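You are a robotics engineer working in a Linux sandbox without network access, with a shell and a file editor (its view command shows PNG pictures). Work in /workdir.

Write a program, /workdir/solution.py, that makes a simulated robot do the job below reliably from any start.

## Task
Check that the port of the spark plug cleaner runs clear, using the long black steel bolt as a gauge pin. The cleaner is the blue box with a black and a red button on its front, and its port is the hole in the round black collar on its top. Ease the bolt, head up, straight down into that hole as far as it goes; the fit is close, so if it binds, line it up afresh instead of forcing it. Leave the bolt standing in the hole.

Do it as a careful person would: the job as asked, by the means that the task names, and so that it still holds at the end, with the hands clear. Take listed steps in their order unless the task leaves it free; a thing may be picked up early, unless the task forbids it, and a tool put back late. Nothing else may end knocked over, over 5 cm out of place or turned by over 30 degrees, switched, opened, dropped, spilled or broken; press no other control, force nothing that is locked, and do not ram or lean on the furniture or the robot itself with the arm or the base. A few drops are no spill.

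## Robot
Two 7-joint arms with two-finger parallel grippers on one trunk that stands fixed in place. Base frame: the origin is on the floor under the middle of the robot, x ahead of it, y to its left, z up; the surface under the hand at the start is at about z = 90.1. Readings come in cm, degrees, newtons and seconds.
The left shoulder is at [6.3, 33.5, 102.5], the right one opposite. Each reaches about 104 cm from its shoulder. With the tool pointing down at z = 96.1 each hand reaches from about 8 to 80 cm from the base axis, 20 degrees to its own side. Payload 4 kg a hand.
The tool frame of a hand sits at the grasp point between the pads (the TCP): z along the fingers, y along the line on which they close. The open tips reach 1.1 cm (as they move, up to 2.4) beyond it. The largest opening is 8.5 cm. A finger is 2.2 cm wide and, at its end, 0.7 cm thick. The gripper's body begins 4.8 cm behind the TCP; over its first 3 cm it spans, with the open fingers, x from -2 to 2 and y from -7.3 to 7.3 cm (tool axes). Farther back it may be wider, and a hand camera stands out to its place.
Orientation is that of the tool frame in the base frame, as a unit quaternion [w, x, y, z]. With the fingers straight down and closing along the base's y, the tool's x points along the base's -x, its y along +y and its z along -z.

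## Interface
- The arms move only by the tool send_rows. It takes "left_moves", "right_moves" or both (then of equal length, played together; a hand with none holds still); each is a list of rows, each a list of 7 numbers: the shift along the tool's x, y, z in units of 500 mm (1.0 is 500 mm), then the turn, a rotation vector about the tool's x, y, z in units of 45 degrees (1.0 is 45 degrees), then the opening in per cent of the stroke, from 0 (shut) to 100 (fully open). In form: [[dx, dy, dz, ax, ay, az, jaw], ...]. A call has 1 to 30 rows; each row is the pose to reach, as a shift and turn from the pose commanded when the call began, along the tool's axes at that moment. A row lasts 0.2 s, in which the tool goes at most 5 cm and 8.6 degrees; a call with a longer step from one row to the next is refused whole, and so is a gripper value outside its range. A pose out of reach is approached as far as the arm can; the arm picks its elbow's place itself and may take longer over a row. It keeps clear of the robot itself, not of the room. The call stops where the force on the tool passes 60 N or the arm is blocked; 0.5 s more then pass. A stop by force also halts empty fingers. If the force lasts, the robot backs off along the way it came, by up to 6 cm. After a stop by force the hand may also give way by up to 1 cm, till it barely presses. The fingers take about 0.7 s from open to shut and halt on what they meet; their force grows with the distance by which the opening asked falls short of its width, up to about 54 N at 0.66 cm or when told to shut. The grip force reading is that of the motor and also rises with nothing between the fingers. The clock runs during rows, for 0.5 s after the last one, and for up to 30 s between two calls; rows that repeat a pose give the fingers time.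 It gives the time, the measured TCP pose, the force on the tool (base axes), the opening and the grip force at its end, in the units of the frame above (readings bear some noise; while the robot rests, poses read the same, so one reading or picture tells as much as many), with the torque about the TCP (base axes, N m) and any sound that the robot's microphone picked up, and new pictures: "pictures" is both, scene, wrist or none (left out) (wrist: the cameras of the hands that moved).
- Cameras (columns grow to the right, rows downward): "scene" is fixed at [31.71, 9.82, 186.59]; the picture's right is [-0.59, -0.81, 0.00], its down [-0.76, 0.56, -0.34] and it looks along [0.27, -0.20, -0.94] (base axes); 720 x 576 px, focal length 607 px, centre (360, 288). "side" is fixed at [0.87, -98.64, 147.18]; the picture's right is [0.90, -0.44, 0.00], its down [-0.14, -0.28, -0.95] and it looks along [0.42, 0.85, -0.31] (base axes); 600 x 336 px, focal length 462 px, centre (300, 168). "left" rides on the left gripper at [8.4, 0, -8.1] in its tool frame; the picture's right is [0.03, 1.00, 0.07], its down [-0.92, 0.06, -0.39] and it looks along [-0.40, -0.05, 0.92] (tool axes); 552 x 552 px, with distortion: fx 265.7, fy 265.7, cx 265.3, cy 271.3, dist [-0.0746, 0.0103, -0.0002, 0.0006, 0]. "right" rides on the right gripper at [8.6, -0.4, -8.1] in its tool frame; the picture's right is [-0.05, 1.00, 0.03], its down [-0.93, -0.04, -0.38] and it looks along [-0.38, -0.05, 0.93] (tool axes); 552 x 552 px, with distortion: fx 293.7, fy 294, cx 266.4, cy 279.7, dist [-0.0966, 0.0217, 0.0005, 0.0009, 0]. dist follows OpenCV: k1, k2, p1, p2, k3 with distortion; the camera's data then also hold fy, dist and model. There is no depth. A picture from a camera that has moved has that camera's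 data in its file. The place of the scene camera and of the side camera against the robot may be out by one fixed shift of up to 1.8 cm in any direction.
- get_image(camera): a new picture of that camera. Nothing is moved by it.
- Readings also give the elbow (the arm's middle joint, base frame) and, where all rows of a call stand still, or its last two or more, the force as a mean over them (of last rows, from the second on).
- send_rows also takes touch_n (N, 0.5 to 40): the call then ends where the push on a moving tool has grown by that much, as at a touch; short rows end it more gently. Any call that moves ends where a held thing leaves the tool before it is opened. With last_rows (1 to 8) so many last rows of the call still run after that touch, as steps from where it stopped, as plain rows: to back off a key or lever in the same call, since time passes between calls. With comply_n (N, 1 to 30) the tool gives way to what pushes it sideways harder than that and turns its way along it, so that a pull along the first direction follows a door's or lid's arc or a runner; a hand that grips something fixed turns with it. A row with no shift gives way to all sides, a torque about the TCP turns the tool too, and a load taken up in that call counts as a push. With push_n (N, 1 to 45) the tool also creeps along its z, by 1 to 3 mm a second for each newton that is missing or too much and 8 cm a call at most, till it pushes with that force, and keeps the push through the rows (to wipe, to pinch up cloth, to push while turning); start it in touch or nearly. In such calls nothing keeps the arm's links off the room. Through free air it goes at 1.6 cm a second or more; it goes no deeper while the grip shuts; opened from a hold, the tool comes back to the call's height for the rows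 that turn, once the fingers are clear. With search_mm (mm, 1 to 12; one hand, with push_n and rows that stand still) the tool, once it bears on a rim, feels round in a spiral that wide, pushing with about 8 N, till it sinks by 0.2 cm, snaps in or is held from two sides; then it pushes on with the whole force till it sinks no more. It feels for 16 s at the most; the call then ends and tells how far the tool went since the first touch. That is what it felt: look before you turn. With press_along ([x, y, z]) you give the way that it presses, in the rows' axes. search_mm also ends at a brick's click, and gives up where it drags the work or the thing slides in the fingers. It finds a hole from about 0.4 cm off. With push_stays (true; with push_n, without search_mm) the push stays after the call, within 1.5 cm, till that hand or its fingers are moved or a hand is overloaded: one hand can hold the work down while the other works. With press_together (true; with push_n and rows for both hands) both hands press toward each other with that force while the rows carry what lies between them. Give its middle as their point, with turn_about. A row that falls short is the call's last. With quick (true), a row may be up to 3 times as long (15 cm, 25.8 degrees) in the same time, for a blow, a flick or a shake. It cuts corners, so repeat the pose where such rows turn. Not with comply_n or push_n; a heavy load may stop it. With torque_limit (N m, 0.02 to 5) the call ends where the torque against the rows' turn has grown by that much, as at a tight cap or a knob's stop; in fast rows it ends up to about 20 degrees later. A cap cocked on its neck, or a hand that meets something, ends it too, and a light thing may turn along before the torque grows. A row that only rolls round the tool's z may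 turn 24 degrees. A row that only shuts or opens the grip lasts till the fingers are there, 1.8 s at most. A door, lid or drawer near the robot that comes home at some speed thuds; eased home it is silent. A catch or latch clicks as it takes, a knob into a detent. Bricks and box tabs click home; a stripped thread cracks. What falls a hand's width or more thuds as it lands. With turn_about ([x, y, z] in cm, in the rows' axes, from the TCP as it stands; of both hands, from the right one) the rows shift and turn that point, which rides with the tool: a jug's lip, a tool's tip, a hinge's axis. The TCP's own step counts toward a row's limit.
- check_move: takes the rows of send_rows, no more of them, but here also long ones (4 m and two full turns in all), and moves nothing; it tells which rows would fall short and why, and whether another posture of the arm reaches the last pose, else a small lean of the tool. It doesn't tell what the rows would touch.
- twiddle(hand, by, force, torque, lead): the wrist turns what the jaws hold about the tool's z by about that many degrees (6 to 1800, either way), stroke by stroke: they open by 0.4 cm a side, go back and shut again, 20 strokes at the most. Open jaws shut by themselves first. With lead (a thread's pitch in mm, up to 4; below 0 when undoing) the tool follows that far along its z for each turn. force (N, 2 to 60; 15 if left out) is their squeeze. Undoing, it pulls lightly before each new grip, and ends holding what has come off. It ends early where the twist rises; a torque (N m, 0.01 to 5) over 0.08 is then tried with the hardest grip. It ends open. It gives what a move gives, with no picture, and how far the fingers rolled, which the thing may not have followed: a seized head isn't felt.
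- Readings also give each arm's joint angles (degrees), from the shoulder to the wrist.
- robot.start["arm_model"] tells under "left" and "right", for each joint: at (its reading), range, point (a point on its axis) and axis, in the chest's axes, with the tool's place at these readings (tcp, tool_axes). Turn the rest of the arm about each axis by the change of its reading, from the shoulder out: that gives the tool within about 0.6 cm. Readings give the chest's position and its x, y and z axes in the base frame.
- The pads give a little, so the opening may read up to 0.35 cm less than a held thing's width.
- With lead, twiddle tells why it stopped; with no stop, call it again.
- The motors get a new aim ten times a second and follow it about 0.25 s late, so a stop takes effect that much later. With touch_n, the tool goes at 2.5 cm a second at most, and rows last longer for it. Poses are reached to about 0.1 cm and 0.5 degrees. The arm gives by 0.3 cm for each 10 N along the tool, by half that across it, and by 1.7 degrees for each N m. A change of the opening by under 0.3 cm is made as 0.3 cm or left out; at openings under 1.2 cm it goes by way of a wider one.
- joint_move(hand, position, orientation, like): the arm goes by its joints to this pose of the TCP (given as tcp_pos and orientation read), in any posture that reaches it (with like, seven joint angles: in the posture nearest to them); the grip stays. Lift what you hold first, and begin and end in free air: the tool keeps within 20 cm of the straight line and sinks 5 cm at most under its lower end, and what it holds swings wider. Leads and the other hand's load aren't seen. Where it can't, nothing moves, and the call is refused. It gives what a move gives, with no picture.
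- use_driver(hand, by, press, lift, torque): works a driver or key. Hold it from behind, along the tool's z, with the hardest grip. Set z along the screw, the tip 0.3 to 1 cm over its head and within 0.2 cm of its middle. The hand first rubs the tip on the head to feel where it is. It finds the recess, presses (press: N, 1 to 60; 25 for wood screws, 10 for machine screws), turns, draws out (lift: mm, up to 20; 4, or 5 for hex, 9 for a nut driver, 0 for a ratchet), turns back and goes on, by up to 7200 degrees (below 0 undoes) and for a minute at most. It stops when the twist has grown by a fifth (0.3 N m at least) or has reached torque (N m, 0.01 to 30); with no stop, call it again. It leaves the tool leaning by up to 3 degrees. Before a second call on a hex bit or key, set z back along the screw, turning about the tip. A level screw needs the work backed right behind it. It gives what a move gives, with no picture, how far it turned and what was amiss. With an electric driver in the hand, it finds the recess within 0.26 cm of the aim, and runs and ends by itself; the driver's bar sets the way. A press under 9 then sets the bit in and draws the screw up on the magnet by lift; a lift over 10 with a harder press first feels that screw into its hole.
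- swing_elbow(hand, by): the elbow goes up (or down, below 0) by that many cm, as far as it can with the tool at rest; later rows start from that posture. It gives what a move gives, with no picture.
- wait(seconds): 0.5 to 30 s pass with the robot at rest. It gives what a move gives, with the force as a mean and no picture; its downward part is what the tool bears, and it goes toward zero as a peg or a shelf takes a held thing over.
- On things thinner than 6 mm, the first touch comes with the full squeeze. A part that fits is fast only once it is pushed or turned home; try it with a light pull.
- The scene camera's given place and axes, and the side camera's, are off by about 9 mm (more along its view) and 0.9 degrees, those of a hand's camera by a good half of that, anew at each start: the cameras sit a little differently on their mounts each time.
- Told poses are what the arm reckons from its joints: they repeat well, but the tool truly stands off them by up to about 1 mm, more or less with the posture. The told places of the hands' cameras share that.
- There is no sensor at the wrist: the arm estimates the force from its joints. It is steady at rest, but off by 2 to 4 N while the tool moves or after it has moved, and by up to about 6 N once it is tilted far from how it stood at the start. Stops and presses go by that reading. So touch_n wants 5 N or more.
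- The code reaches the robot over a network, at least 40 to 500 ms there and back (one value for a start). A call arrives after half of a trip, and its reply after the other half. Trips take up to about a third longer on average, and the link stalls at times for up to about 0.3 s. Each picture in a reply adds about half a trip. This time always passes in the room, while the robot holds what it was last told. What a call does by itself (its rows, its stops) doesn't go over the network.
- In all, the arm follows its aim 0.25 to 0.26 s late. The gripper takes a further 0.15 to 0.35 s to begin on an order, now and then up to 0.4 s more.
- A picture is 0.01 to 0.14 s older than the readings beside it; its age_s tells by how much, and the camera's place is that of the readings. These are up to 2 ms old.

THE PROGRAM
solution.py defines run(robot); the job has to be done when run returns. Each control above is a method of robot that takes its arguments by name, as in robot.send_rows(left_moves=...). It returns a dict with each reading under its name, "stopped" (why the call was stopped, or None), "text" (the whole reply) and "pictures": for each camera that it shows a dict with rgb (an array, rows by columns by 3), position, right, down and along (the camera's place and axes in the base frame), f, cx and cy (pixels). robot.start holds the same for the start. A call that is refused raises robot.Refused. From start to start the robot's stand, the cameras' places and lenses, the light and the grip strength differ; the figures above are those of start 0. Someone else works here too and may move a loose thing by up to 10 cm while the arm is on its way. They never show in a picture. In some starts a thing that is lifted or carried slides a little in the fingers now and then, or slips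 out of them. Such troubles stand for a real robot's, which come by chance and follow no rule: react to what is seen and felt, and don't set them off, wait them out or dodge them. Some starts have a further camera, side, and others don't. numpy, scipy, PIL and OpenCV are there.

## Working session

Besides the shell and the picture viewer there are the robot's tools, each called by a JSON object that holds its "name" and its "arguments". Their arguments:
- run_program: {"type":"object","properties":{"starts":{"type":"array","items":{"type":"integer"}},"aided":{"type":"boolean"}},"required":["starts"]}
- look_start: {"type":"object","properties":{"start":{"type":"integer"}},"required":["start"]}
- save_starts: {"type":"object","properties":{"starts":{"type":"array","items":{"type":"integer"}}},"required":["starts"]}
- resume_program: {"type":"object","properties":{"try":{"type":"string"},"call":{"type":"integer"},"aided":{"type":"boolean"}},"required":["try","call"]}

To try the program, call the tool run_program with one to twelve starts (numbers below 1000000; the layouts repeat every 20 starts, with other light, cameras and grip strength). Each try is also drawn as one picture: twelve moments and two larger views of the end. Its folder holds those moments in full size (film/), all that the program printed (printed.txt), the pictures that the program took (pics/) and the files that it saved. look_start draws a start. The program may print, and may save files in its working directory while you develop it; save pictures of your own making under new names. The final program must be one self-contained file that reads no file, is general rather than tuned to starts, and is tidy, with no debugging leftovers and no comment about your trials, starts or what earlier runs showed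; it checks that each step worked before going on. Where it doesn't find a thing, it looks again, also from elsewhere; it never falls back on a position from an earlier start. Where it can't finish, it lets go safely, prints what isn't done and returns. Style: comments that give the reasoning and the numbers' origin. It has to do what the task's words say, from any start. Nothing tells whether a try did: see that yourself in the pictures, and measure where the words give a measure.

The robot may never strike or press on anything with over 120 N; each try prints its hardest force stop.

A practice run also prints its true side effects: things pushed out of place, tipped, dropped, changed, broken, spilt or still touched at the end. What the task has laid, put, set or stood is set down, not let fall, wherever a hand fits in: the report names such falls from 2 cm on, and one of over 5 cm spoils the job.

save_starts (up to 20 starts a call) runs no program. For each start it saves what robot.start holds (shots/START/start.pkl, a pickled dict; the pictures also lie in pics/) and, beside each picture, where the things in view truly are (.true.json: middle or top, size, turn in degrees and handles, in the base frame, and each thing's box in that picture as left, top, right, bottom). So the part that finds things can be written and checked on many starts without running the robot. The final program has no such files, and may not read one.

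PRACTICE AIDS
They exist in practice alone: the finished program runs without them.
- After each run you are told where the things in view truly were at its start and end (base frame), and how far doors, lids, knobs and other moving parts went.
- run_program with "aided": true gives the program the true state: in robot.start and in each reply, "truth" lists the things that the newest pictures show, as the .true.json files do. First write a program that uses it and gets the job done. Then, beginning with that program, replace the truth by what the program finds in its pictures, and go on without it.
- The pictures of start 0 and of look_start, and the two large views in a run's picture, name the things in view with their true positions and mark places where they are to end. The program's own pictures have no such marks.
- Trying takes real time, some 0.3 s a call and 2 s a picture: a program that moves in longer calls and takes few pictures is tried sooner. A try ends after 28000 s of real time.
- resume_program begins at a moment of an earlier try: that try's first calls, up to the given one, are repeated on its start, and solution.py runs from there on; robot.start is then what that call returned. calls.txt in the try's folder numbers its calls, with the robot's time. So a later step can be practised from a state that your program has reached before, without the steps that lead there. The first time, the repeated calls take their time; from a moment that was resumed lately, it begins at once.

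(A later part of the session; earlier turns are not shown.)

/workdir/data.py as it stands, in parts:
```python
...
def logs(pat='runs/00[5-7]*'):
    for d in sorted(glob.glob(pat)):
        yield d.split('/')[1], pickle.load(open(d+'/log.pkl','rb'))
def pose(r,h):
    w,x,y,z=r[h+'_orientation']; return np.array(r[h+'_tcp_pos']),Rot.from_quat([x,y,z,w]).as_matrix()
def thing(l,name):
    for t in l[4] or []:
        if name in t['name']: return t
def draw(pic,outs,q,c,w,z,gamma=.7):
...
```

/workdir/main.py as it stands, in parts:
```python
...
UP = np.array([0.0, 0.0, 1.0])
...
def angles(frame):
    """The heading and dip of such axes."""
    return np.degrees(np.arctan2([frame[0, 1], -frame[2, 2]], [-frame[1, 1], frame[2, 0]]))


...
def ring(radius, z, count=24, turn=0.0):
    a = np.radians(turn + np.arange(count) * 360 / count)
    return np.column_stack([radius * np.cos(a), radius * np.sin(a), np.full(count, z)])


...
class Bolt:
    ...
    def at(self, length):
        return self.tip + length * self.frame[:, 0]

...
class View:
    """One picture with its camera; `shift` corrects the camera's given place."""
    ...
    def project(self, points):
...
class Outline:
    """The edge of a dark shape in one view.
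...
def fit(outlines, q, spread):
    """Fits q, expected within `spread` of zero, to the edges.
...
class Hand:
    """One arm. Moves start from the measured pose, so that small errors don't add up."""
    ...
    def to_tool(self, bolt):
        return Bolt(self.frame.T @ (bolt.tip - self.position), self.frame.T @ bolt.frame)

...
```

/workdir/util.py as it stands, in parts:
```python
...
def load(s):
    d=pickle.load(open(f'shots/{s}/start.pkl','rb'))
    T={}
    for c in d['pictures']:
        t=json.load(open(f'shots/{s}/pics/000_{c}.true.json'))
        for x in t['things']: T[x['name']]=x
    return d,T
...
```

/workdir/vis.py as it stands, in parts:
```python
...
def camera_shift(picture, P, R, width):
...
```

View /workdir/pics/a.png

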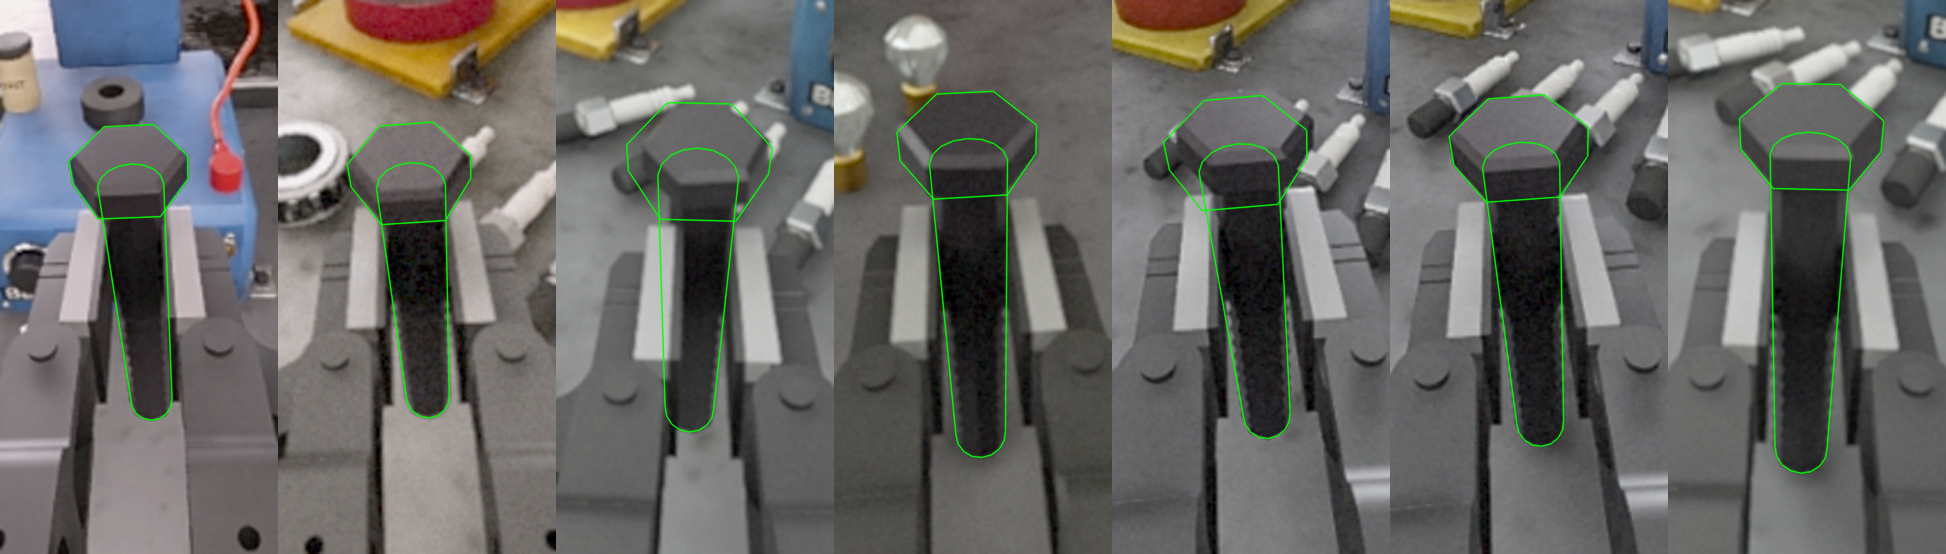

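```bash
cd /workdir && cat > dev.py <<'E'


# ======== development logging ========
import pickle, sys, builtins, traceback
np.set_printoptions(suppress=True, precision=2, linewidth=200)
OUT, LOG, ST = [], [], {}
def say(*a): OUT.append(' '.join(str(x) for x in a))
def print(*a): say('PRINT', *a); builtins.print(*a)
def caller():
    f = sys._getframe(2)
    while f.f_code.co_name in ('measure_held', '<listcomp>', '<lambda>', 'find_bolt', 'find_port'): f = f.f_back
    return f.f_code.co_name
_note, _go, _look, _best, _run = Hand.note, Hand.go, Hand.look, best_of, run
def note(s, r): _note(s, r); s.last = {k: v for k, v in r.items() if k not in ('pictures', 'truth')}
def go(s, *a, **k):
    try: return _go(s, *a, **k)
    finally:
        r = s.last; say(' go', caller(), s.side[0], r['t'], s.position, np.round(angles(s.frame), 1), 'w', s.width, r[s.side + '_gripper_force'], 'F', r[s.side + '_ft_force'], np.round(r[s.side + '_joint angles']).astype(int), (r['stopped'] or '')[:70])
def look(s):
    r = s.robot.get_image(camera=s.side); p = r['pictures'][s.side]
    LOG.append((caller(), s.side, p, s.last, r.get('truth'), s.camera_shift.copy())); ST['truth'] = r.get('truth') or []; ST['hand'] = s
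    return View(p, s.frame @ s.camera_shift)
def best_of(fits, *a, **k):
    res = _best(fits, *a, **k); txt = ''; c = caller()
    if fits:
        b = max(fits, key=lambda p: p[1])[0]; T = {t['name']: t for t in ST.get('truth', [])} if c != 'search' else {}
        if isinstance(b, Bolt):
            txt = f'mid {b.at(4.95)} ang {np.round(angles(b.frame), 1)}'
            if c != 'search': h = ST['hand']; txt += f' tool {h.to_tool(b).at(4.95)}'
            t = T.get('long M14 bolt')
            if t: txt += f" err {b.at(4.95) - t['centre']} tilt {t['tilt']}"
        else:
            txt = str(b)
            if 'plug port' in T and b[0] > 20: txt += f" err {b - T['plug port']['top']}"
    say('FIT', c, len(LOG) - 1, [round(float(q), 2) for _, q in fits], txt); return res
Hand.note, Hand.go, Hand.look = note, go, look
def run(robot):
    try: _run(robot)
    except Exception: say(traceback.format_exc()); raise
    finally:
        open('out.txt', 'w').write('\n'.join(OUT) + '\n'); pickle.dump(LOG, open('log.pkl', 'wb'))
E
cat main.py dev.py > solution.py
```

```text
(no output)
```

{"name": "run_program", "arguments": {"starts": [0,104,113,32], "aided": true}}

```text
start 0: the program ran to its end; ended at 117 s after 60 calls; force stops 0; side effects: long bolt is still touched; picture: runs/008_start0/film.png
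truly, at the start (base frame, cm): long M14 bolt middle [43.8, -4.2, 91.0], turned -93.0 degrees; plug port top [80.8, -4.0, 99.1], turned -93.0 degrees; 68 mm wheel bearing middle [56.3, 17.5, 91.2], turned -109.0 degrees; 68 mm wheel bearing middle [54.9, 30.9, 91.2], turned -116.0 degrees; tail lamp bulb middle [60.5, -14.3, 92.6], turned -48.0 degrees; spark plug middle [65.3, 12.5, 91.0], turned -97.0 degrees; bearing packer feed lever middle [75.2, 17.1, 122.2], turned to -0.0 degrees (shut 0.0, open 70.0); spark plug middle [65.6, 8.1, 91.0], turned -94.0 degrees; spark plug middle [65.4, 4.6, 91.0], turned -94.0 degrees; spark plug middle [65.3, 0.4, 91.0], turned -75.0 degrees; tail lamp bulb middle [63.9, -26.7, 92.6], turned -119.0 degrees; radiator cap middle [56.3, -37.2, 90.8], turned -138.0 degrees; blast button middle [70.1, 1.0, 95.6], slid to -0.0 (shut 0.0, open 0.4); tail lamp bulb middle [67.2, -16.7, 92.6], turned -102.0 degrees
truly, at the end (base frame, cm): long M14 bolt middle [42.1, -15.5, 104.5], turned 159.0 degrees; plug port top [80.8, -4.0, 99.1], turned -93.0 degrees; tail lamp bulb middle [60.5, -14.3, 92.6], turned -48.0 degrees; tail lamp bulb middle [63.9, -26.7, 92.6], turned -119.0 degrees; tail lamp bulb middle [67.2, -16.7, 92.6], turned -102.0 degrees; radiator cap middle [56.3, -37.2, 90.8], turned -138.0 degrees; spark button middle [69.8, -5.4, 95.6], slid to -0.0 (shut 0.0, open 0.4); spark plug middle [65.3, 0.4, 91.0], turned -75.0 degrees; spark lead's boot middle [74.0, -10.5, 99.9], turned -3.0 degrees; tool battery middle [54.1, -48.6, 93.3], turned -125.0 degrees; blast button middle [70.1, 1.0, 95.6], slid to -0.0 (shut 0.0, open 0.4); spark plug middle [65.4, 4.6, 91.0], turned -94.0 degrees; bulb test button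 middle [73.7, -29.8, 94.5], slid to -0.0 (shut 0.0, open 0.4); spark plug middle [65.6, 8.1, 91.0], turned -94.0 degrees; vent button middle [65.6, -53.8, 96.1], slid to -0.0 (shut 0.0, open 0.4); cap tester pump middle [73.9, -55.7, 108.3], turned to -0.0 degrees (shut 0.0, open 32.0)
truly, parts that move: bearing packer feed lever turns from 0 (shut) to 70 (open) degrees: -0 at the start, -0 to -0 on the way, -0 at the end; blast button slides from 0 (shut) to 4 (open) mm: -0 at the start, -0 to -0 on the way, -0 at the end; heater dial turns from 0 (shut) to 120 (open) degrees: 0 at the start, 0 to 0 on the way, 0 at the end; bearing packer quill slides from 0 (shut) to 75 (open) mm: -0 at the start, -0 to -0 on the way, -0 at the end; vent button slides from 0 (shut) to 4 (open) mm: -0 at the start, -0 to -0 on the way, -0 at the end; cap tester pump turns from 0 (shut) to 32 (open) degrees: -0 at the start, -0 to -0 on the way, -0 at the end; spark button slides from 0 (shut) to 4 (open) mm: -0 at the start, -0 to -0 on the way, -0 at the end; plug shield turns from 0 (shut) to 100 (open) degrees: 89.5 at the start, 89.5 to 89.5 on the way, 89.5 at the end
Setback: stopped in row 7 (right hand): the held thing left the tool; the commanded pose is now the measured one.
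Setback: the left arm fell short of its aim.
The arms can't go on: the left arm fell short of its aim.
Not done: the bolt doesn't stand in the port, so the port isn't checked.

start 104: the program ran to its end; ended at 107 s after 54 calls; force stops 0; side effects: none; picture: runs/008_start104/film.png
truly, at the start (base frame, cm): long M14 bolt middle [51.9, -2.8, 90.5], turned -85.0 degrees; plug port top [88.5, 2.5, 98.6], turned -85.0 degrees; 68 mm wheel bearing middle [61.4, 21.7, 90.6], turned -16.0 degrees; 68 mm wheel bearing middle [56.4, 35.1, 90.6], turned -12.0 degrees; tail lamp bulb middle [66.8, -8.4, 92.0], turned -60.0 degrees; tail lamp bulb middle [68.8, -13.6, 92.0], turned -31.0 degrees; spark plug middle [71.8, 12.4, 90.5], turned -86.0 degrees; spark plug middle [71.6, 16.0, 90.5], turned -99.0 degrees; spark plug middle [71.6, 9.0, 90.5], turned -80.0 degrees
truly, at the end (base frame, cm): 
truly, parts that move: bearing packer feed lever turns from 0 (shut) to 70 (open) degrees: -0 at the start, -0 to -0 on the way, -0 at the end; heater dial turns from 0 (shut) to 120 (open) degrees: 0 at the start, 0 to 0 on the way, 0 at the end; spark button slides from 0 (shut) to 4 (open) mm: -0 at the start, -0 to -0 on the way, -0 at the end; blast button slides from 0 (shut) to 4 (open) mm: -0 at the start, -0 to -0 on the way, -0 at the end; plug shield turns from 0 (shut) to 100 (open) degrees: 97.2 at the start, 97.2 to 97.2 on the way, 97.2 at the end; bearing packer quill slides from 0 (shut) to 75 (open) mm: -0 at the start, -0 to -0 on the way, -0 at the end; bulb test button slides from 0 (shut) to 4 (open) mm: -0 at the start, -0 to -0 on the way, -0 at the end
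The port runs clear: the bolt stands in it, head up, as deep as it goes.

start 113: the program ran to its end; ended at 101 s after 49 calls; force stops 0; side effects: none; picture: runs/008_start113/film.png
truly, at the start (base frame, cm): long M14 bolt middle [50.1, -2.9, 90.0], turned -94.0 degrees; plug port top [87.1, -3.3, 98.1], turned -94.0 degrees; tail lamp bulb middle [64.0, -18.8, 91.5], turned -92.0 degrees; tail lamp bulb middle [66.8, -9.7, 91.5], turned -125.0 degrees; radiator cap middle [68.1, -39.0, 89.8], turned -104.0 degrees; tool battery middle [60.9, -50.6, 92.3], turned -61.0 degrees; tail lamp bulb middle [73.5, -17.2, 91.5], turned -86.0 degrees; 68 mm wheel bearing middle [69.3, 20.6, 90.1], turned -71.0 degrees
truly, at the end (base frame, cm): 
truly, parts that move: spark button slides from 0 (shut) to 4 (open) mm: -0 at the start, -0 to -0 on the way, -0 at the end; blast button slides from 0 (shut) to 4 (open) mm: -0 at the start, -0 to -0 on the way, -0 at the end; plug shield turns from 0 (shut) to 100 (open) degrees: 100 at the start, 100 to 100 on the way, 100 at the end; bearing packer feed lever turns from 0 (shut) to 70 (open) degrees: -0 at the start, -0 to -0 on the way, -0 at the end; bearing packer quill slides from 0 (shut) to 75 (open) mm: -0 at the start, -0 to -0 on the way, -0 at the end; bulb test button slides from 0 (shut) to 4 (open) mm: -0 at the start, -0 to -0 on the way, -0 at the end
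The port runs clear: the bolt stands in it, head up, as deep as it goes.

start 32: the program ran to its end; ended at 129 s after 56 calls; force stops 0; side effects: none; picture: runs/008_start32/film.png
truly, at the start (base frame, cm): long M14 bolt middle [44.6, 3.8, 90.3], turned -84.0 degrees; plug port top [81.2, 9.7, 98.4], turned -84.0 degrees; bearing packer feed lever middle [72.4, 29.7, 121.4], turned to -0.0 degrees (shut 0.0, open 70.0); 68 mm wheel bearing middle [60.1, 29.5, 90.4], turned -39.0 degrees; tail lamp bulb middle [60.9, -3.5, 91.8], turned -118.0 degrees; 68 mm wheel bearing middle [57.4, 41.4, 90.4], turned -23.0 degrees; spark plug middle [63.9, 22.8, 90.3], turned -84.0 degrees; spark plug middle [65.1, 19.5, 90.3], turned -84.0 degrees; spark plug middle [65.1, 15.8, 90.3], turned -76.0 degrees; spark plug middle [64.2, 11.6, 90.3], turned -60.0 degrees; radiator cap middle [59.1, -27.6, 90.1], turned -108.0 degrees; 68 mm wheel bearing middle [49.6, 51.8, 90.4], turned -98.0 degrees; bearing packer quill middle [75.3, 36.3, 106.7], slid to -0.0 (shut 0.0, open 7.5); blast button middle [69.8, 13.0, 94.9], slid to -0.0 (shut 0.0, open 0.4); tail lamp bulb middle [67.1, 0.4, 91.8], turned -49.0 degrees; tail lamp bulb middle [71.2, -13.1, 91.8], turned -31.0 degrees
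truly, at the end (base frame, cm): long M14 bolt middle [81.1, 9.7, 103.3], turned -84.0 degrees; plug port top [81.2, 9.7, 98.4], turned -84.0 degrees; bearing packer feed lever middle [72.4, 29.7, 121.4], turned to -0.0 degrees (shut 0.0, open 70.0); 68 mm wheel bearing middle [49.6, 51.8, 90.4], turned -98.0 degrees; 68 mm wheel bearing middle [57.4, 41.4, 90.4], turned -23.0 degrees; bearing packer quill middle [75.3, 36.3, 106.7], slid to -0.0 (shut 0.0, open 7.5); tool battery middle [60.6, -53.1, 92.6], turned -86.0 degrees; tool battery middle [65.0, -41.8, 92.6], turned -99.0 degrees; 68 mm wheel bearing middle [60.1, 29.5, 90.4], turned -39.0 degrees; radiator cap middle [59.1, -27.6, 90.1], turned -108.0 degrees; sanding block middle [39.6, 62.5, 90.9], turned -7.0 degrees; heater dial middle [63.7, 56.1, 93.7], turned to 0.0 degrees (shut 0.0, open 120.0); shop sponge middle [24.8, 57.0, 91.1]; spark plug middle [63.9, 22.8, 90.3], turned -84.0 degrees; vent button middle [75.4, -41.2, 95.3], slid to -0.0 (shut 0.0, open 0.4); spark plug middle [65.1, 19.5, 90.3], turned -84.0 degrees
truly, parts that move: bearing packer feed lever turns from 0 (shut) to 70 (open) degrees: -0 at the start, -0 to -0 on the way, -0 at the end; bearing packer quill slides from 0 (shut) to 75 (open) mm: -0 at the start, -0 to -0 on the way, -0 at the end; blast button slides from 0 (shut) to 4 (open) mm: -0 at the start, -0 to -0 on the way, -0 at the end; heater dial turns from 0 (shut) to 120 (open) degrees: 0 at the start, 0 to 0 on the way, 0 at the end; vent button slides from 0 (shut) to 4 (open) mm: -0 at the start, -0 to -0 on the way, -0 at the end; spark button slides from 0 (shut) to 4 (open) mm: -0 at the start, -0 to -0 on the way, -0 at the end; plug shield turns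 from 0 (shut) to 100 (open) degrees: 90 at the start, 90 to 90 on the way, 90 at the end; bulb test button slides from 0 (shut) to 4 (open) mm: -0 at the start, -0 to -0 on the way, -0 at the end
The port runs clear: the bolt stands in it, head up, as deep as it goes.
```

```bash
cd /workdir && cat > sh.sh <<'E'
#!/bin/bash
sed 's/ F \[[^]]*\]//; s/\. / /g; s/  */ /g; s/\[ /[/g; s/ \]/]/g; s/stopped in row//; s/the force on the tool changed.*/touch/' "$@"
E
./sh.sh runs/008_start0/out.txt; for s in 104 113 32; do echo; grep -v '^ go' runs/008_start$s/out.txt | ./sh.sh; done
```

```text
FIT search -1 [1.0, 0.34, 0.18] [79.2 -2.37 98.85]
FIT search -1 [0.92, 0.78, 0.29, 0.27] mid [43.12 -2.94 90.76] ang [-1.8 87.8]
 go calibrate_camera r 20.1 [36.17 -0.84 111.92] [47.4 45.7] w 8.51 0.0 [16 -11 -24 118 -18 29 18] 
FIT calibrate_camera 0 [0.97] [0.05 -0.16 -0.37]
 go survey_port r 25.4 [59.18 -1.44 109.96] [-2 -0.2] w 8.51 0.0 [-90 -47 -123 114 -60 -41 4] 
FIT survey_port 1 [0.99, 0.44] [81.24 -3.95 99.14] err [0.44 0.05 0.04]
 go survey_port r 27.6 [75.37 -0.16 110.18] [-1.9 -0] w 8.51 0.0 [-111 -56 -126 90 -55 -29 4] 
 go survey_port r 29.2 [75.05 -7.26 110.09] [-2.3 0] w 8.51 0.1 [-117 -50 -129 100 -38 -36 -7] 
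FIT survey_port 3 [0.98] [80.89 -3.94 99.32] err [0.09 0.06 0.22]
 go survey_port r 31.4 [60.94 -3.27 110.33] [-2.3 0] w 8.51 0.0 [-94 -46 -125 115 -56 -42 3] 
 go pick_up r 34.5 [38.53 -6.77 106.28] [40.1 60.2] w 8.51 0.0 [-50 -15 -70 114 -32 46 35] 
FIT pick_up 4 [1.0, 0.68, 0.45, 0.27, 0.33, 0.29] mid [43.82 -4.17 91.02] ang [-2.6 87.8] tool [-2.63 1.41 16.08] err [0.02 0.03 0.02] tilt 92
 go close_in r 38.5 [45.69 -4.26 99.57] [-2.9 94.1] w 3.4 0.0 [-113 -45 -107 75 -43 93 -2] 
FIT close_in 5 [1.0] mid [43.82 -4.23 91] ang [-2.6 88] tool [-1.25 0.03 8.68] err [0.02 -0.03 0] tilt 92
 go close_in r 40.1 [45.31 -4.31 94.81] [-2.9 93.8] w 3.4 0.1 [-112 -48 -108 82 -46 86 1] 
FIT close_in 6 [0.97] mid [43.84 -4.24 91.06] ang [-2.6 87.5] tool [-1.22 0.03 3.84] err [0.04 -0.04 0.06] tilt 92
 go close_in r 43.5 [45.17 -4.25 92.54] [-2.3 94] w 3.4 0.0 [-111 -50 -109 84 -47 84 2]  10 (right hand): touch
 go close_in r 44.4 [45.28 -4.31 92.72] [-2.3 94] w 3.4 0.1 [-112 -49 -109 84 -47 84 2] 
 go pick_up r 45.9 [45.27 -4.31 92.74] [-2.3 94] w 1.4 12.8 [-112 -49 -109 84 -47 84 2] 
 go pick_up r 47.6 [45.27 -4.18 95.19] [-2.3 93.8] w 1.4 15.6 [-111 -48 -107 82 -45 87 1] 
 go stand_and_regrip r 49.6 [40.84 10.69 95.27] [37.7 93.9] w 0.99 0.0 [-106 -52 -118 63 -43 91 15]  7 (right hand): the held thing left the tool; the comma
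PRINT Setback:  7 (right hand): the held thing left the tool; the commanded pose is now the measured one.
 go withdraw r 51.8 [40.83 10.58 95.25] [37.7 93.9] w 3.4 0.1 [-106 -52 -118 63 -43 91 16] 
 go withdraw r 52.9 [41 10.76 100.81] [37.7 93.7] w 3.4 0.1 [-107 -50 -117 55 -42 99 13] 
 go withdraw r 55.0 [41.07 10.79 114.28] [51.7 50] w 3.4 0.1 [-75 -20 -103 92 -40 48 35] 
FIT search 6 [0.88, 0.72, 0.39, 0.4] mid [39.3 8.5 90.84] ang [23.3 87.8]
 go calibrate_camera l 64.8 [38.03 0.99 112.34] [-45.6 45.1] w 8.51 0.1 [18 -9 -22 116 -15 28 15] 
FIT calibrate_camera 7 [0.97] [-0.37 -0.26 -0.62]
 go survey_port l 69.3 [60.92 -3.31 110.42] [-2.3 0] w 8.51 0.2 [-89 -52 -119 108 -57 -34 1] 
FIT survey_port 8 [0.99, 0.47, 0.35] [80.66 -3.8 99.37] err [-0.14 0.2 0.27]
 go survey_port l 71.6 [74.78 -0.06 110.35] [-2.3 0] w 8.51 0.1 [-111 -54 -125 94 -41 -31 -8] 
 go survey_port l 73.3 [74.58 -7.13 110.4] [-2.3 0] w 8.51 0.0 [-105 -62 -117 84 -62 -20 5] 
FIT survey_port 10 [0.98] [80.81 -3.9 99.29] err [0.01 0.1 0.19]
 go survey_port l 75.6 [60.78 -3.11 110.23] [-2.3 0] w 8.51 0.1 [-88 -53 -117 109 -56 -33 -1] 
 go pick_up l 79.8 [34.52 11.96 106.23] [-36.9 59.9] w 8.51 0.1 [-25 -19 -41 122 -30 48 35] 
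FIT pick_up 11 [0.96, 0.72, 0.23, 0.39, 0.29, 0.25] mid [40.05 7.62 91.04] ang [22.6 87.7] tool [-1.53 0.15 16.67] err [0.05 0.02 0.04] tilt 93
 go close_in l 84.8 [41.73 8.36 99.62] [22.6 93.9] w 3.45 0.0 [-107 -39 -103 88 -40 87 -17] 
FIT close_in 12 [1.0] mid [40.03 7.63 91.06] ang [22.6 87.8] tool [-1.27 0.01 8.67] err [0.03 0.03 0.06] tilt 93
 go close_in l 86.4 [41.41 8.22 94.75] [22.5 94.1] w 3.45 0.2 [-107 -42 -105 94 -43 81 -14] 
FIT close_in 13 [0.99] mid [40.03 7.61 91.01] ang [22.5 87.7] tool [-1.24 0.04 3.84] err [0.03 0.01 0.01] tilt 93
 go close_in l 89.7 [41.25 8.06 92.5] [22.5 94.1] w 3.45 0.1 [-107 -44 -106 96 -45 78 -12]  10 (left hand): touch
 go close_in l 90.6 [41.26 8.09 92.77] [22.5 94.1] w 3.45 0.0 [-107 -44 -106 96 -45 79 -12] 
 go pick_up l 92.3 [41.21 8.1 92.66] [22.5 93.9] w 1.31 16.7 [-107 -44 -106 97 -45 78 -12] 
 go pick_up l 93.2 [41.25 8.14 95.19] [22.5 94.1] w 1.31 16.6 [-107 -42 -104 94 -43 82 -14] 
 go stand_and_regrip l 96.5 [37.19 -19.1 95.09] [-59.5 94.3] w 1.31 16.9 [-106 -55 -128 47 -39 95 21] 
 go stand_and_regrip l 101.2 [36.4 -17.7 99.63] [-59.6 6.2] w 1.31 16.6 [-94 -49 -135 137 -171 84 148] 
FIT stand_and_regrip 14 [0.74] mid [37.19 -19.05 98.26] ang [-59.6 -0.6] tool [-1.2 0 1.7] err [-0.01 0.05 0.06] tilt 180
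 go stand_and_regrip l 103.0 [36.43 -17.72 97.89] [-59.6 6.6] w 1.31 16.7 [-94 -52 -136 136 -172 86 146] 
 go stand_and_regrip l 105.3 [36.41 -17.84 96.48] [-59.5 6.1] w 1.31 16.4 [-95 -55 -137 136 -174 89 146]  7 (left hand): touch
FIT stand_and_regrip 15 [1.0] mid [37.26 -19.18 95.11] ang [-59.5 -0.4] tool [-1.19 -0.05 1.72] err [0.06 0.02 0.01] tilt 180
 go stand_and_regrip l 107.4 [36.33 -17.79 96.5] [-59.6 6.9] w 3.45 0.0 [-94 -54 -136 136 -174 88 146] 
 go stand_and_regrip l 108.8 [37.02 -18.67 97.75] [-59.3 -0.2] w 3.45 0.0 [-121 -51 -174 135 -175 97 176] 
 go stand_and_regrip l 110.2 [36.98 -18.72 97.76] [-59.6 -0.3] w 1.29 15.5 [-120 -51 -172 135 -175 97 174] 
 go ease_in l 112.2 [42.03 -18.98 110.28] [-59.8 -0.2] w 1.29 18.4 [-105 -34 -142 128 -163 73 154] 
 go ease_in l 113.7 [46.72 -15.02 110.26] [-45.2 0.3] w 1.29 18.3 [-88 -42 -120 128 -175 65 142] 
PRINT Setback: the left arm fell short of its aim.
 go withdraw l 116.5 [43 -16.61 107.16] [-50.8 35.1] w 1.29 18.6 [-109 -16 -155 110 -90 7 86] 
PRINT The arms can't go on: the left arm fell short of its aim.
PRINT Not done: the bolt doesn't stand in the port, so the port isn't checked.

FIT search -1 [1.0, 0.33, 0.22] [89.78 1.88 99.01]
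FIT search -1 [1.0, 0.79, 0.28, 0.27] mid [53.16 -3.6 90.81] ang [5.6 87.7]
FIT calibrate_camera 0 [0.98] [0.23 -0.06 -0.64]
FIT survey_port 1 [0.96, 0.43, 0.29] [88.11 2.67 98.81] err [-0.39 0.17 0.21]
FIT survey_port 3 [0.99] [88.37 2.61 98.73] err [-0.13 0.11 0.13]
FIT pick_up 4 [1.0, 0.74, 0.47, 0.32, 0.3, 0.29] mid [51.73 -2.77 90.36] ang [5.3 87.7] tool [-3.18 -1.53 15.93] err [-0.17 0.03 -0.14] tilt 92
FIT close_in 5 [0.14] mid [52.47 -3.3 90.32] ang [3.5 87.6] tool [-0.53 0.57 8.67] err [-5.33 0.1 -0.18] tilt 92
FIT pick_up 6 [1.0, 0.6, 0.44, 0.39, 0.37, 0.32] mid [57.58 -3.38 90.39] ang [4.6 87.9] tool [1.54 3.67 18.58] err [-0.22 0.02 -0.11] tilt 92
FIT close_in 7 [0.99] mid [57.8 -3.37 90.47] ang [4.7 88.3] tool [-1.08 0.15 8.7] err [-0 0.03 -0.03] tilt 92
FIT close_in 8 [1.0] mid [57.79 -3.4 90.43] ang [4.6 88.2] tool [-1.22 -0.02 3.88] err [-0.01 -0 -0.07] tilt 92
FIT stand_and_regrip 9 [0.85] mid [43.97 14.51 97.73] ang [51.9 -0.7] tool [-1.2 -0 1.87] err [-0.03 0.01 0.03] tilt 179
FIT stand_and_regrip 10 [1.0] mid [43.98 14.52 94.5] ang [51.8 0.2] tool [-1.26 -0.03 1.85] err [-0.02 0.02 0] tilt 180
FIT ease_in 11 [0.92] mid [83.1 2.01 107.02] ang [5.4 0.5] tool [-2.73 -0.05 0.65] err [-0 0.01 0.02] tilt 180
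FIT ease_in 12 [0.98] mid [88.53 2.53 103.48] ang [5.4 -0.9] tool [-2.74 0.02 0.78] err [0.13 0.03 -0.02] tilt 179
FIT let_go 13 [0.85] mid [88.28 2.66 103.49] ang [5.7 1.4] tool [-3.01 -0.07 9.53] err [-0.22 0.06 -0.01] tilt 180
PRINT The port runs clear: the bolt stands in it, head up, as deep as it goes.

FIT search -1 [0.99, 0.36, 0.18] [87.69 -4.23 99.06]
FIT search -1 [1.0, 0.78, 0.35, 0.44] mid [50.39 -4.09 91.03] ang [-3.1 87.8]
FIT calibrate_camera 0 [0.83] [-0.01 0.17 -0.56]
FIT survey_port 1 [0.99, 0.34, 0.25] [86.8 -3.28 98.77] err [-0.3 0.02 0.67]
FIT survey_port 3 [0.97] [87.25 -3.34 98.35] err [0.15 -0.04 0.25]
FIT pick_up 4 [0.96, 0.67, 0.41, 0.27, 0.42, 0.26] mid [50.18 -2.72 89.99] ang [-4.1 87.7] tool [-2.18 -1.05 16.71] err [0.08 0.18 -0.01] tilt 92
FIT close_in 5 [1.0] mid [50.26 -2.89 89.96] ang [-4.3 87.8] tool [-1.09 -0.04 8.51] err [0.16 0.01 -0.04] tilt 92
FIT close_in 6 [1.0] mid [50.25 -2.9 89.98] ang [-4.4 87.5] tool [-1.33 -0.06 3.83] err [0.15 -0 -0.02] tilt 92
FIT stand_and_regrip 7 [1.0] mid [45.17 13.52 97.26] ang [50.5 -0.4] tool [-1.22 0.06 1.8] err [0.07 0.02 0.06] tilt 180
FIT stand_and_regrip 8 [1.0] mid [45.21 13.5 94.13] ang [50.4 -0.2] tool [-1.25 0.04 1.77] err [0.11 0 0.03] tilt 180
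FIT ease_in 9 [0.8] mid [82.39 -3.05 106.47] ang [-2.9 -0.1] tool [-2.95 0.08 1.05] err [0.09 -0.05 0.07] tilt 180
FIT ease_in 10 [0.96] mid [87.22 -3.45 103.18] ang [-3.6 -0.7] tool [-2.84 0.04 1.02] err [0.02 -0.05 0.08] tilt 180
FIT let_go 11 [0.96] mid [87.85 -3.37 103.02] ang [-3.1 -2.7] tool [-3.01 -0.17 10.59]
PRINT The port runs clear: the bolt stands in it, head up, as deep as it goes.

FIT search -1 [1.0, 0.34, 0.21] [82.57 11.24 99.08]
FIT search -1 [1.0, 0.78] mid [45.4 5.32 91.25] ang [6 87.9]
FIT calibrate_camera 0 [0.98] [-0.35 -0.2 -0.46]
FIT survey_port 1 [1.0, 0.28, 0.3] [81 9.87 98.88] err [-0.2 0.17 0.48]
FIT survey_port 3 [0.99] [81.23 9.86 98.63] err [0.03 0.16 0.23]
FIT pick_up 4 [1.0, 0.77, 0.36, 0.32, 0.37, 0.28] mid [44.75 3.72 90.31] ang [6 87.8] tool [-2.1 1.6 16.53] err [0.15 -0.08 0.01] tilt 92
FIT close_in 5 [1.0] mid [44.74 3.84 90.27] ang [5.9 87.7] tool [-1.32 -0.19 8.78] err [0.14 0.04 -0.03] tilt 92
FIT close_in 6 [0.04] mid [44.89 3.46 90.19] ang [6.6 87.6] tool [-1.04 0.46 3.86] err [-6.61 -4.74 -0.11] tilt 92
FIT pick_up 7 [1.0, 0.65, 0.3, 0.34, 0.28, 0.33] mid [51.59 8.13 90.52] ang [10.1 87.9] tool [-0.07 -7.65 17.41] err [0.09 -0.07 0.22] tilt 92
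FIT close_in 8 [1.0] mid [51.67 8.28 90.29] ang [10.1 87.6] tool [-1.13 -0.16 8.88] err [0.17 0.08 -0.01] tilt 92
FIT close_in 9 [1.0] mid [51.62 8.25 90.29] ang [10.1 87.4] tool [-1.24 0.08 3.85] err [0.12 0.05 -0.01] tilt 92
FIT stand_and_regrip 10 [0.95] mid [40.8 -16.79 97.6] ang [-55.4 -0.4] tool [-1.35 -0.01 1.86] err [-0 0.01 0.1] tilt 180
FIT stand_and_regrip 11 [0.95] mid [40.73 -16.83 94.43] ang [-55.4 -0.3] tool [-1.36 -0.03 1.84] err [0.03 -0.03 0.13] tilt 180
FIT ease_in 12 [0.95] mid [75.8 9.32 107.01] ang [5.9 -0.5] tool [-2.56 -0.07 0.51] err [-0 0.02 0.11] tilt 180
FIT ease_in 13 [1.0] mid [81.13 9.84 103.45] ang [6.4 0.9] tool [-2.57 -0.09 0.45] err [-0.07 0.14 0.15] tilt 179
FIT let_go 14 [1.0] mid [80.97 9.8 103.51] ang [5.9 1.2] tool [-2.87 -0.01 9.21] err [-0.13 0.1 0.21] tilt 180
PRINT The port runs clear: the bolt stands in it, head up, as deep as it goes.
```

View /workdir/runs/008_start0/film.png

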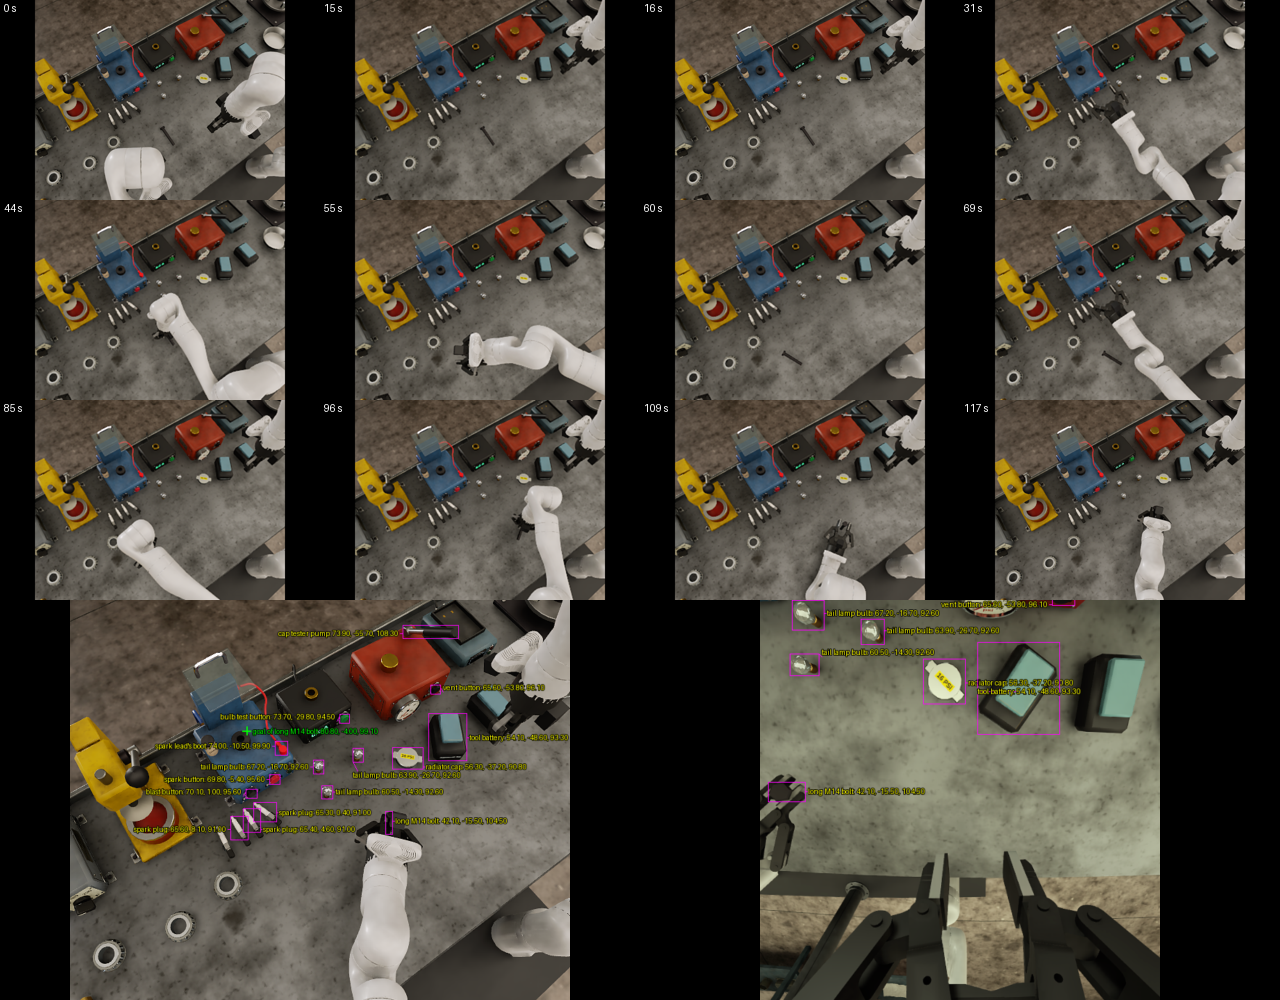

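```bash
cd /workdir && cat > t3.py <<'E'
from main import *; from data import *
np.set_printoptions(suppress=True,precision=2,linewidth=150)
ims=[];Q=[]
for name,L in logs('runs/008*'):
  c=np.array([thing(l,'port') for l in L if thing(l,'port')][0]['top'])
  for h in ('left','right'):
    ls=[l for l in L if l[0]=='survey_port' and l[1]==h]
    if not ls: continue
    col=lambda q:[c+q[:3]+np.vstack([ring(2.2+q[3],0),ring(2.2+q[3],1.7+q[4]-q[5]),ring(2.1+q[3]-q[5],1.8+q[4])])]
    hole=lambda q:[c+q[:3]+ring(.95+q[6],1.8+q[4])]
    vs=[View(l[2],pose(l[3],h)[1]@l[5]) for l in ls[1:]]
    os_=[Outline(v,v.blue,col) for v in vs]+[Outline(v,v.grey,hole) for v in vs]
    q,gg=fit(os_,np.r_[0,0,.15,0,0,0,0],np.r_[1,1,1,[.3]*4]); print(name,h,q,round(gg,2)); Q.append(q)
    ims.append(draw(ls[1][2],os_[::2],q,vs[0].project(c+UP),(91,91),4))
print(np.mean(Q,0),np.std(Q,0),sep='\n')
cv2.imwrite('pics/a.png',np.hstack(ims[:5]))
E
python3 t3.py; grep '^ go' runs/008_start104/out.txt | ./sh.sh | tail -24; python3 -c "
import pickle
d=pickle.load(open('shots/0/start.pkl','rb'))
m=d['arm_model']['left']; print(type(m), m if not isinstance(m,dict) else [j['range'] for j in m['joints']] if 'joints' in m else m)"
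```

```text
008_start0 left [ 0.01  0.1   0.12 -0.01  0.13  0.03 -0.02] 1.0
008_start0 right [ 0.09  0.06  0.17 -0.    0.1   0.01 -0.02] 1.0
008_start104 right [-0.13  0.11  0.09 -0.    0.1   0.06 -0.02] 1.0
008_start113 right [ 0.15 -0.04  0.19 -0.    0.11  0.01 -0.02] 0.99
008_start32 left [ 0.04  0.16  0.17 -0.    0.09  0.01 -0.03] 1.0
[ 0.03  0.08  0.15 -0.    0.11  0.02 -0.02]
[0.09 0.07 0.04 0.   0.01 0.02 0.  ]
 go close_in r 56.0 [59.17 -3.29 91.92] [4.7 93.9] w 3.35 0.0 [14 55 -39 52 29 85 -39]  11 (right hand): touch
 go close_in r 57.0 [59.15 -3.24 92.15] [4.7 93.9] w 3.35 0.0 [14 55 -39 51 29 85 -39] 
 go pick_up r 58.5 [59.15 -3.24 92.15] [4.7 93.9] w 1.4 19.3 [14 55 -39 51 29 85 -39] 
 go pick_up r 59.6 [59.18 -3.27 94.56] [4.7 94.4] w 1.4 18.7 [15 54 -39 48 28 89 -38] 
 go stand_and_regrip r 61.7 [44.06 14.46 94.52] [51.7 94.3] w 1.4 19.3 [36 56 -46 47 35 92 -16] 
 go stand_and_regrip r 67.2 [42.89 13.14 99.1] [51.9 5.6] w 1.4 18.9 [49 42 -2 138 1 -84 1] 
 go stand_and_regrip r 69.1 [42.9 13.13 97.32] [51.7 6] w 1.4 18.2 [49 46 -2 138 1 -87 1] 
 go stand_and_regrip r 71.5 [42.95 13.16 95.96] [51.8 6.2] w 1.4 19.4 [49 48 -2 137 1 -89 2]  7 (right hand): touch
 go stand_and_regrip r 73.7 [42.95 13.15 95.95] [51.9 6.2] w 3.4 0.0 [49 48 -2 137 1 -89 2] 
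 go stand_and_regrip r 74.6 [43.64 14.03 97.12] [51.9 0.3] w 3.4 0.0 [49 52 -2 135 2 -97 1] 
 go stand_and_regrip r 76.1 [43.64 13.99 97.21] [51.8 0] w 1.35 17.5 [49 52 -2 135 2 -97 2] 
 go ease_in r 78.5 [48.63 14.54 109.55] [51.8 0] w 1.35 17.7 [44 31 -1 128 8 -68 -2] 
 go ease_in r 81.4 [68.44 0.58 109.83] [5.8 0] w 1.35 17.0 [51 38 10 107 -44 -59 19] 
 go ease_in r 83.3 [82.45 1.9 109.75] [5.4 0] w 1.35 17.2 [42 49 12 82 -42 -44 23] 
 go ease_in r 85.1 [87.71 2.54 109.59] [5.8 -0.3] w 1.35 17.4 [39 55 13 70 -44 -38 25] 
 go ease_in r 86.1 [87.71 2.44 108.87] [5.8 -0.4] w 1.35 16.8 [39 55 13 70 -43 -38 24] 
 go ease_in r 89.2 [87.71 2.47 106.21] [5.4 -0.8] w 1.35 16.8 [39 58 13 70 -42 -41 22] 
 go let_go r 92.2 [87.73 2.48 105.88] [5.6 -0.6] w 3.4 0.1 [39 58 13 70 -42 -41 22] 
 go let_go r 93.7 [78.77 1.68 106.4] [5.4 -0.6] w 3.4 0.1 [44 50 12 90 -40 -52 17] 
 go withdraw r 95.3 [78.73 1.63 106.34] [5.5 -0.6] w 3.35 0.1 [44 50 12 90 -40 -52 17] 
 go withdraw r 96.5 [74.72 1.32 107.75] [5.5 -0.6] w 3.35 0.0 [47 45 11 97 -41 -55 17] 
 go withdraw r 97.4 [74.72 1.27 109.82] [5.5 -0.6] w 3.35 0.0 [47 43 12 97 -42 -53 19] 
 go withdraw r 98.9 [66.5 0.45 109.71] [5.5 -0.6] w 3.4 0.1 [53 38 10 110 -45 -62 18] 
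 go withdraw r 102.3 [66.57 0.43 113.71] [29.3 49.9] w 3.35 0.1 [61 32 59 72 -46 54 29] 
<class 'dict'> {'at': [30.6, 6.07, -4.04, 75.23, 0.44, 98.68, 145.44], 'range': [[-175.0, 175.0], [-126.0, 126.0], [-175.0, 175.0], [2.0, 145.0], [-175.0, 175.0], [-117.0, 117.0], [-175.0, 175.0]], 'point': [[6.0, 33.0, -12.84], [6.27, 33.46, 0.0], [8.51, 32.88, 20.92], [10.07, 31.22, 41.84], [26.67, 19.01, 45.01], [35.29, 13.06, 46.61], [35.29, 13.04, 29.87]], 'axis': [[0.0, 0.0, -1.0], [0.509, 0.8608, 0.0], [0.091, -0.0538, 0.9944], [0.5681, 0.8229, -0.0075], [0.8141, -0.5606, 0.1515], [0.5671, 0.8236, 0.0002], [0.0006, -0.0002, -1.0]], 'slides': [False, False, False, False, False, False, False], 'tcp': [35.3, 13.04, 15.66], 'tool_axes': [[-1.0, -0.0001, -0.0006], [-0.0001, 1.0, -0.0002], [0.0006, -0.0002, -1.0]]}
```

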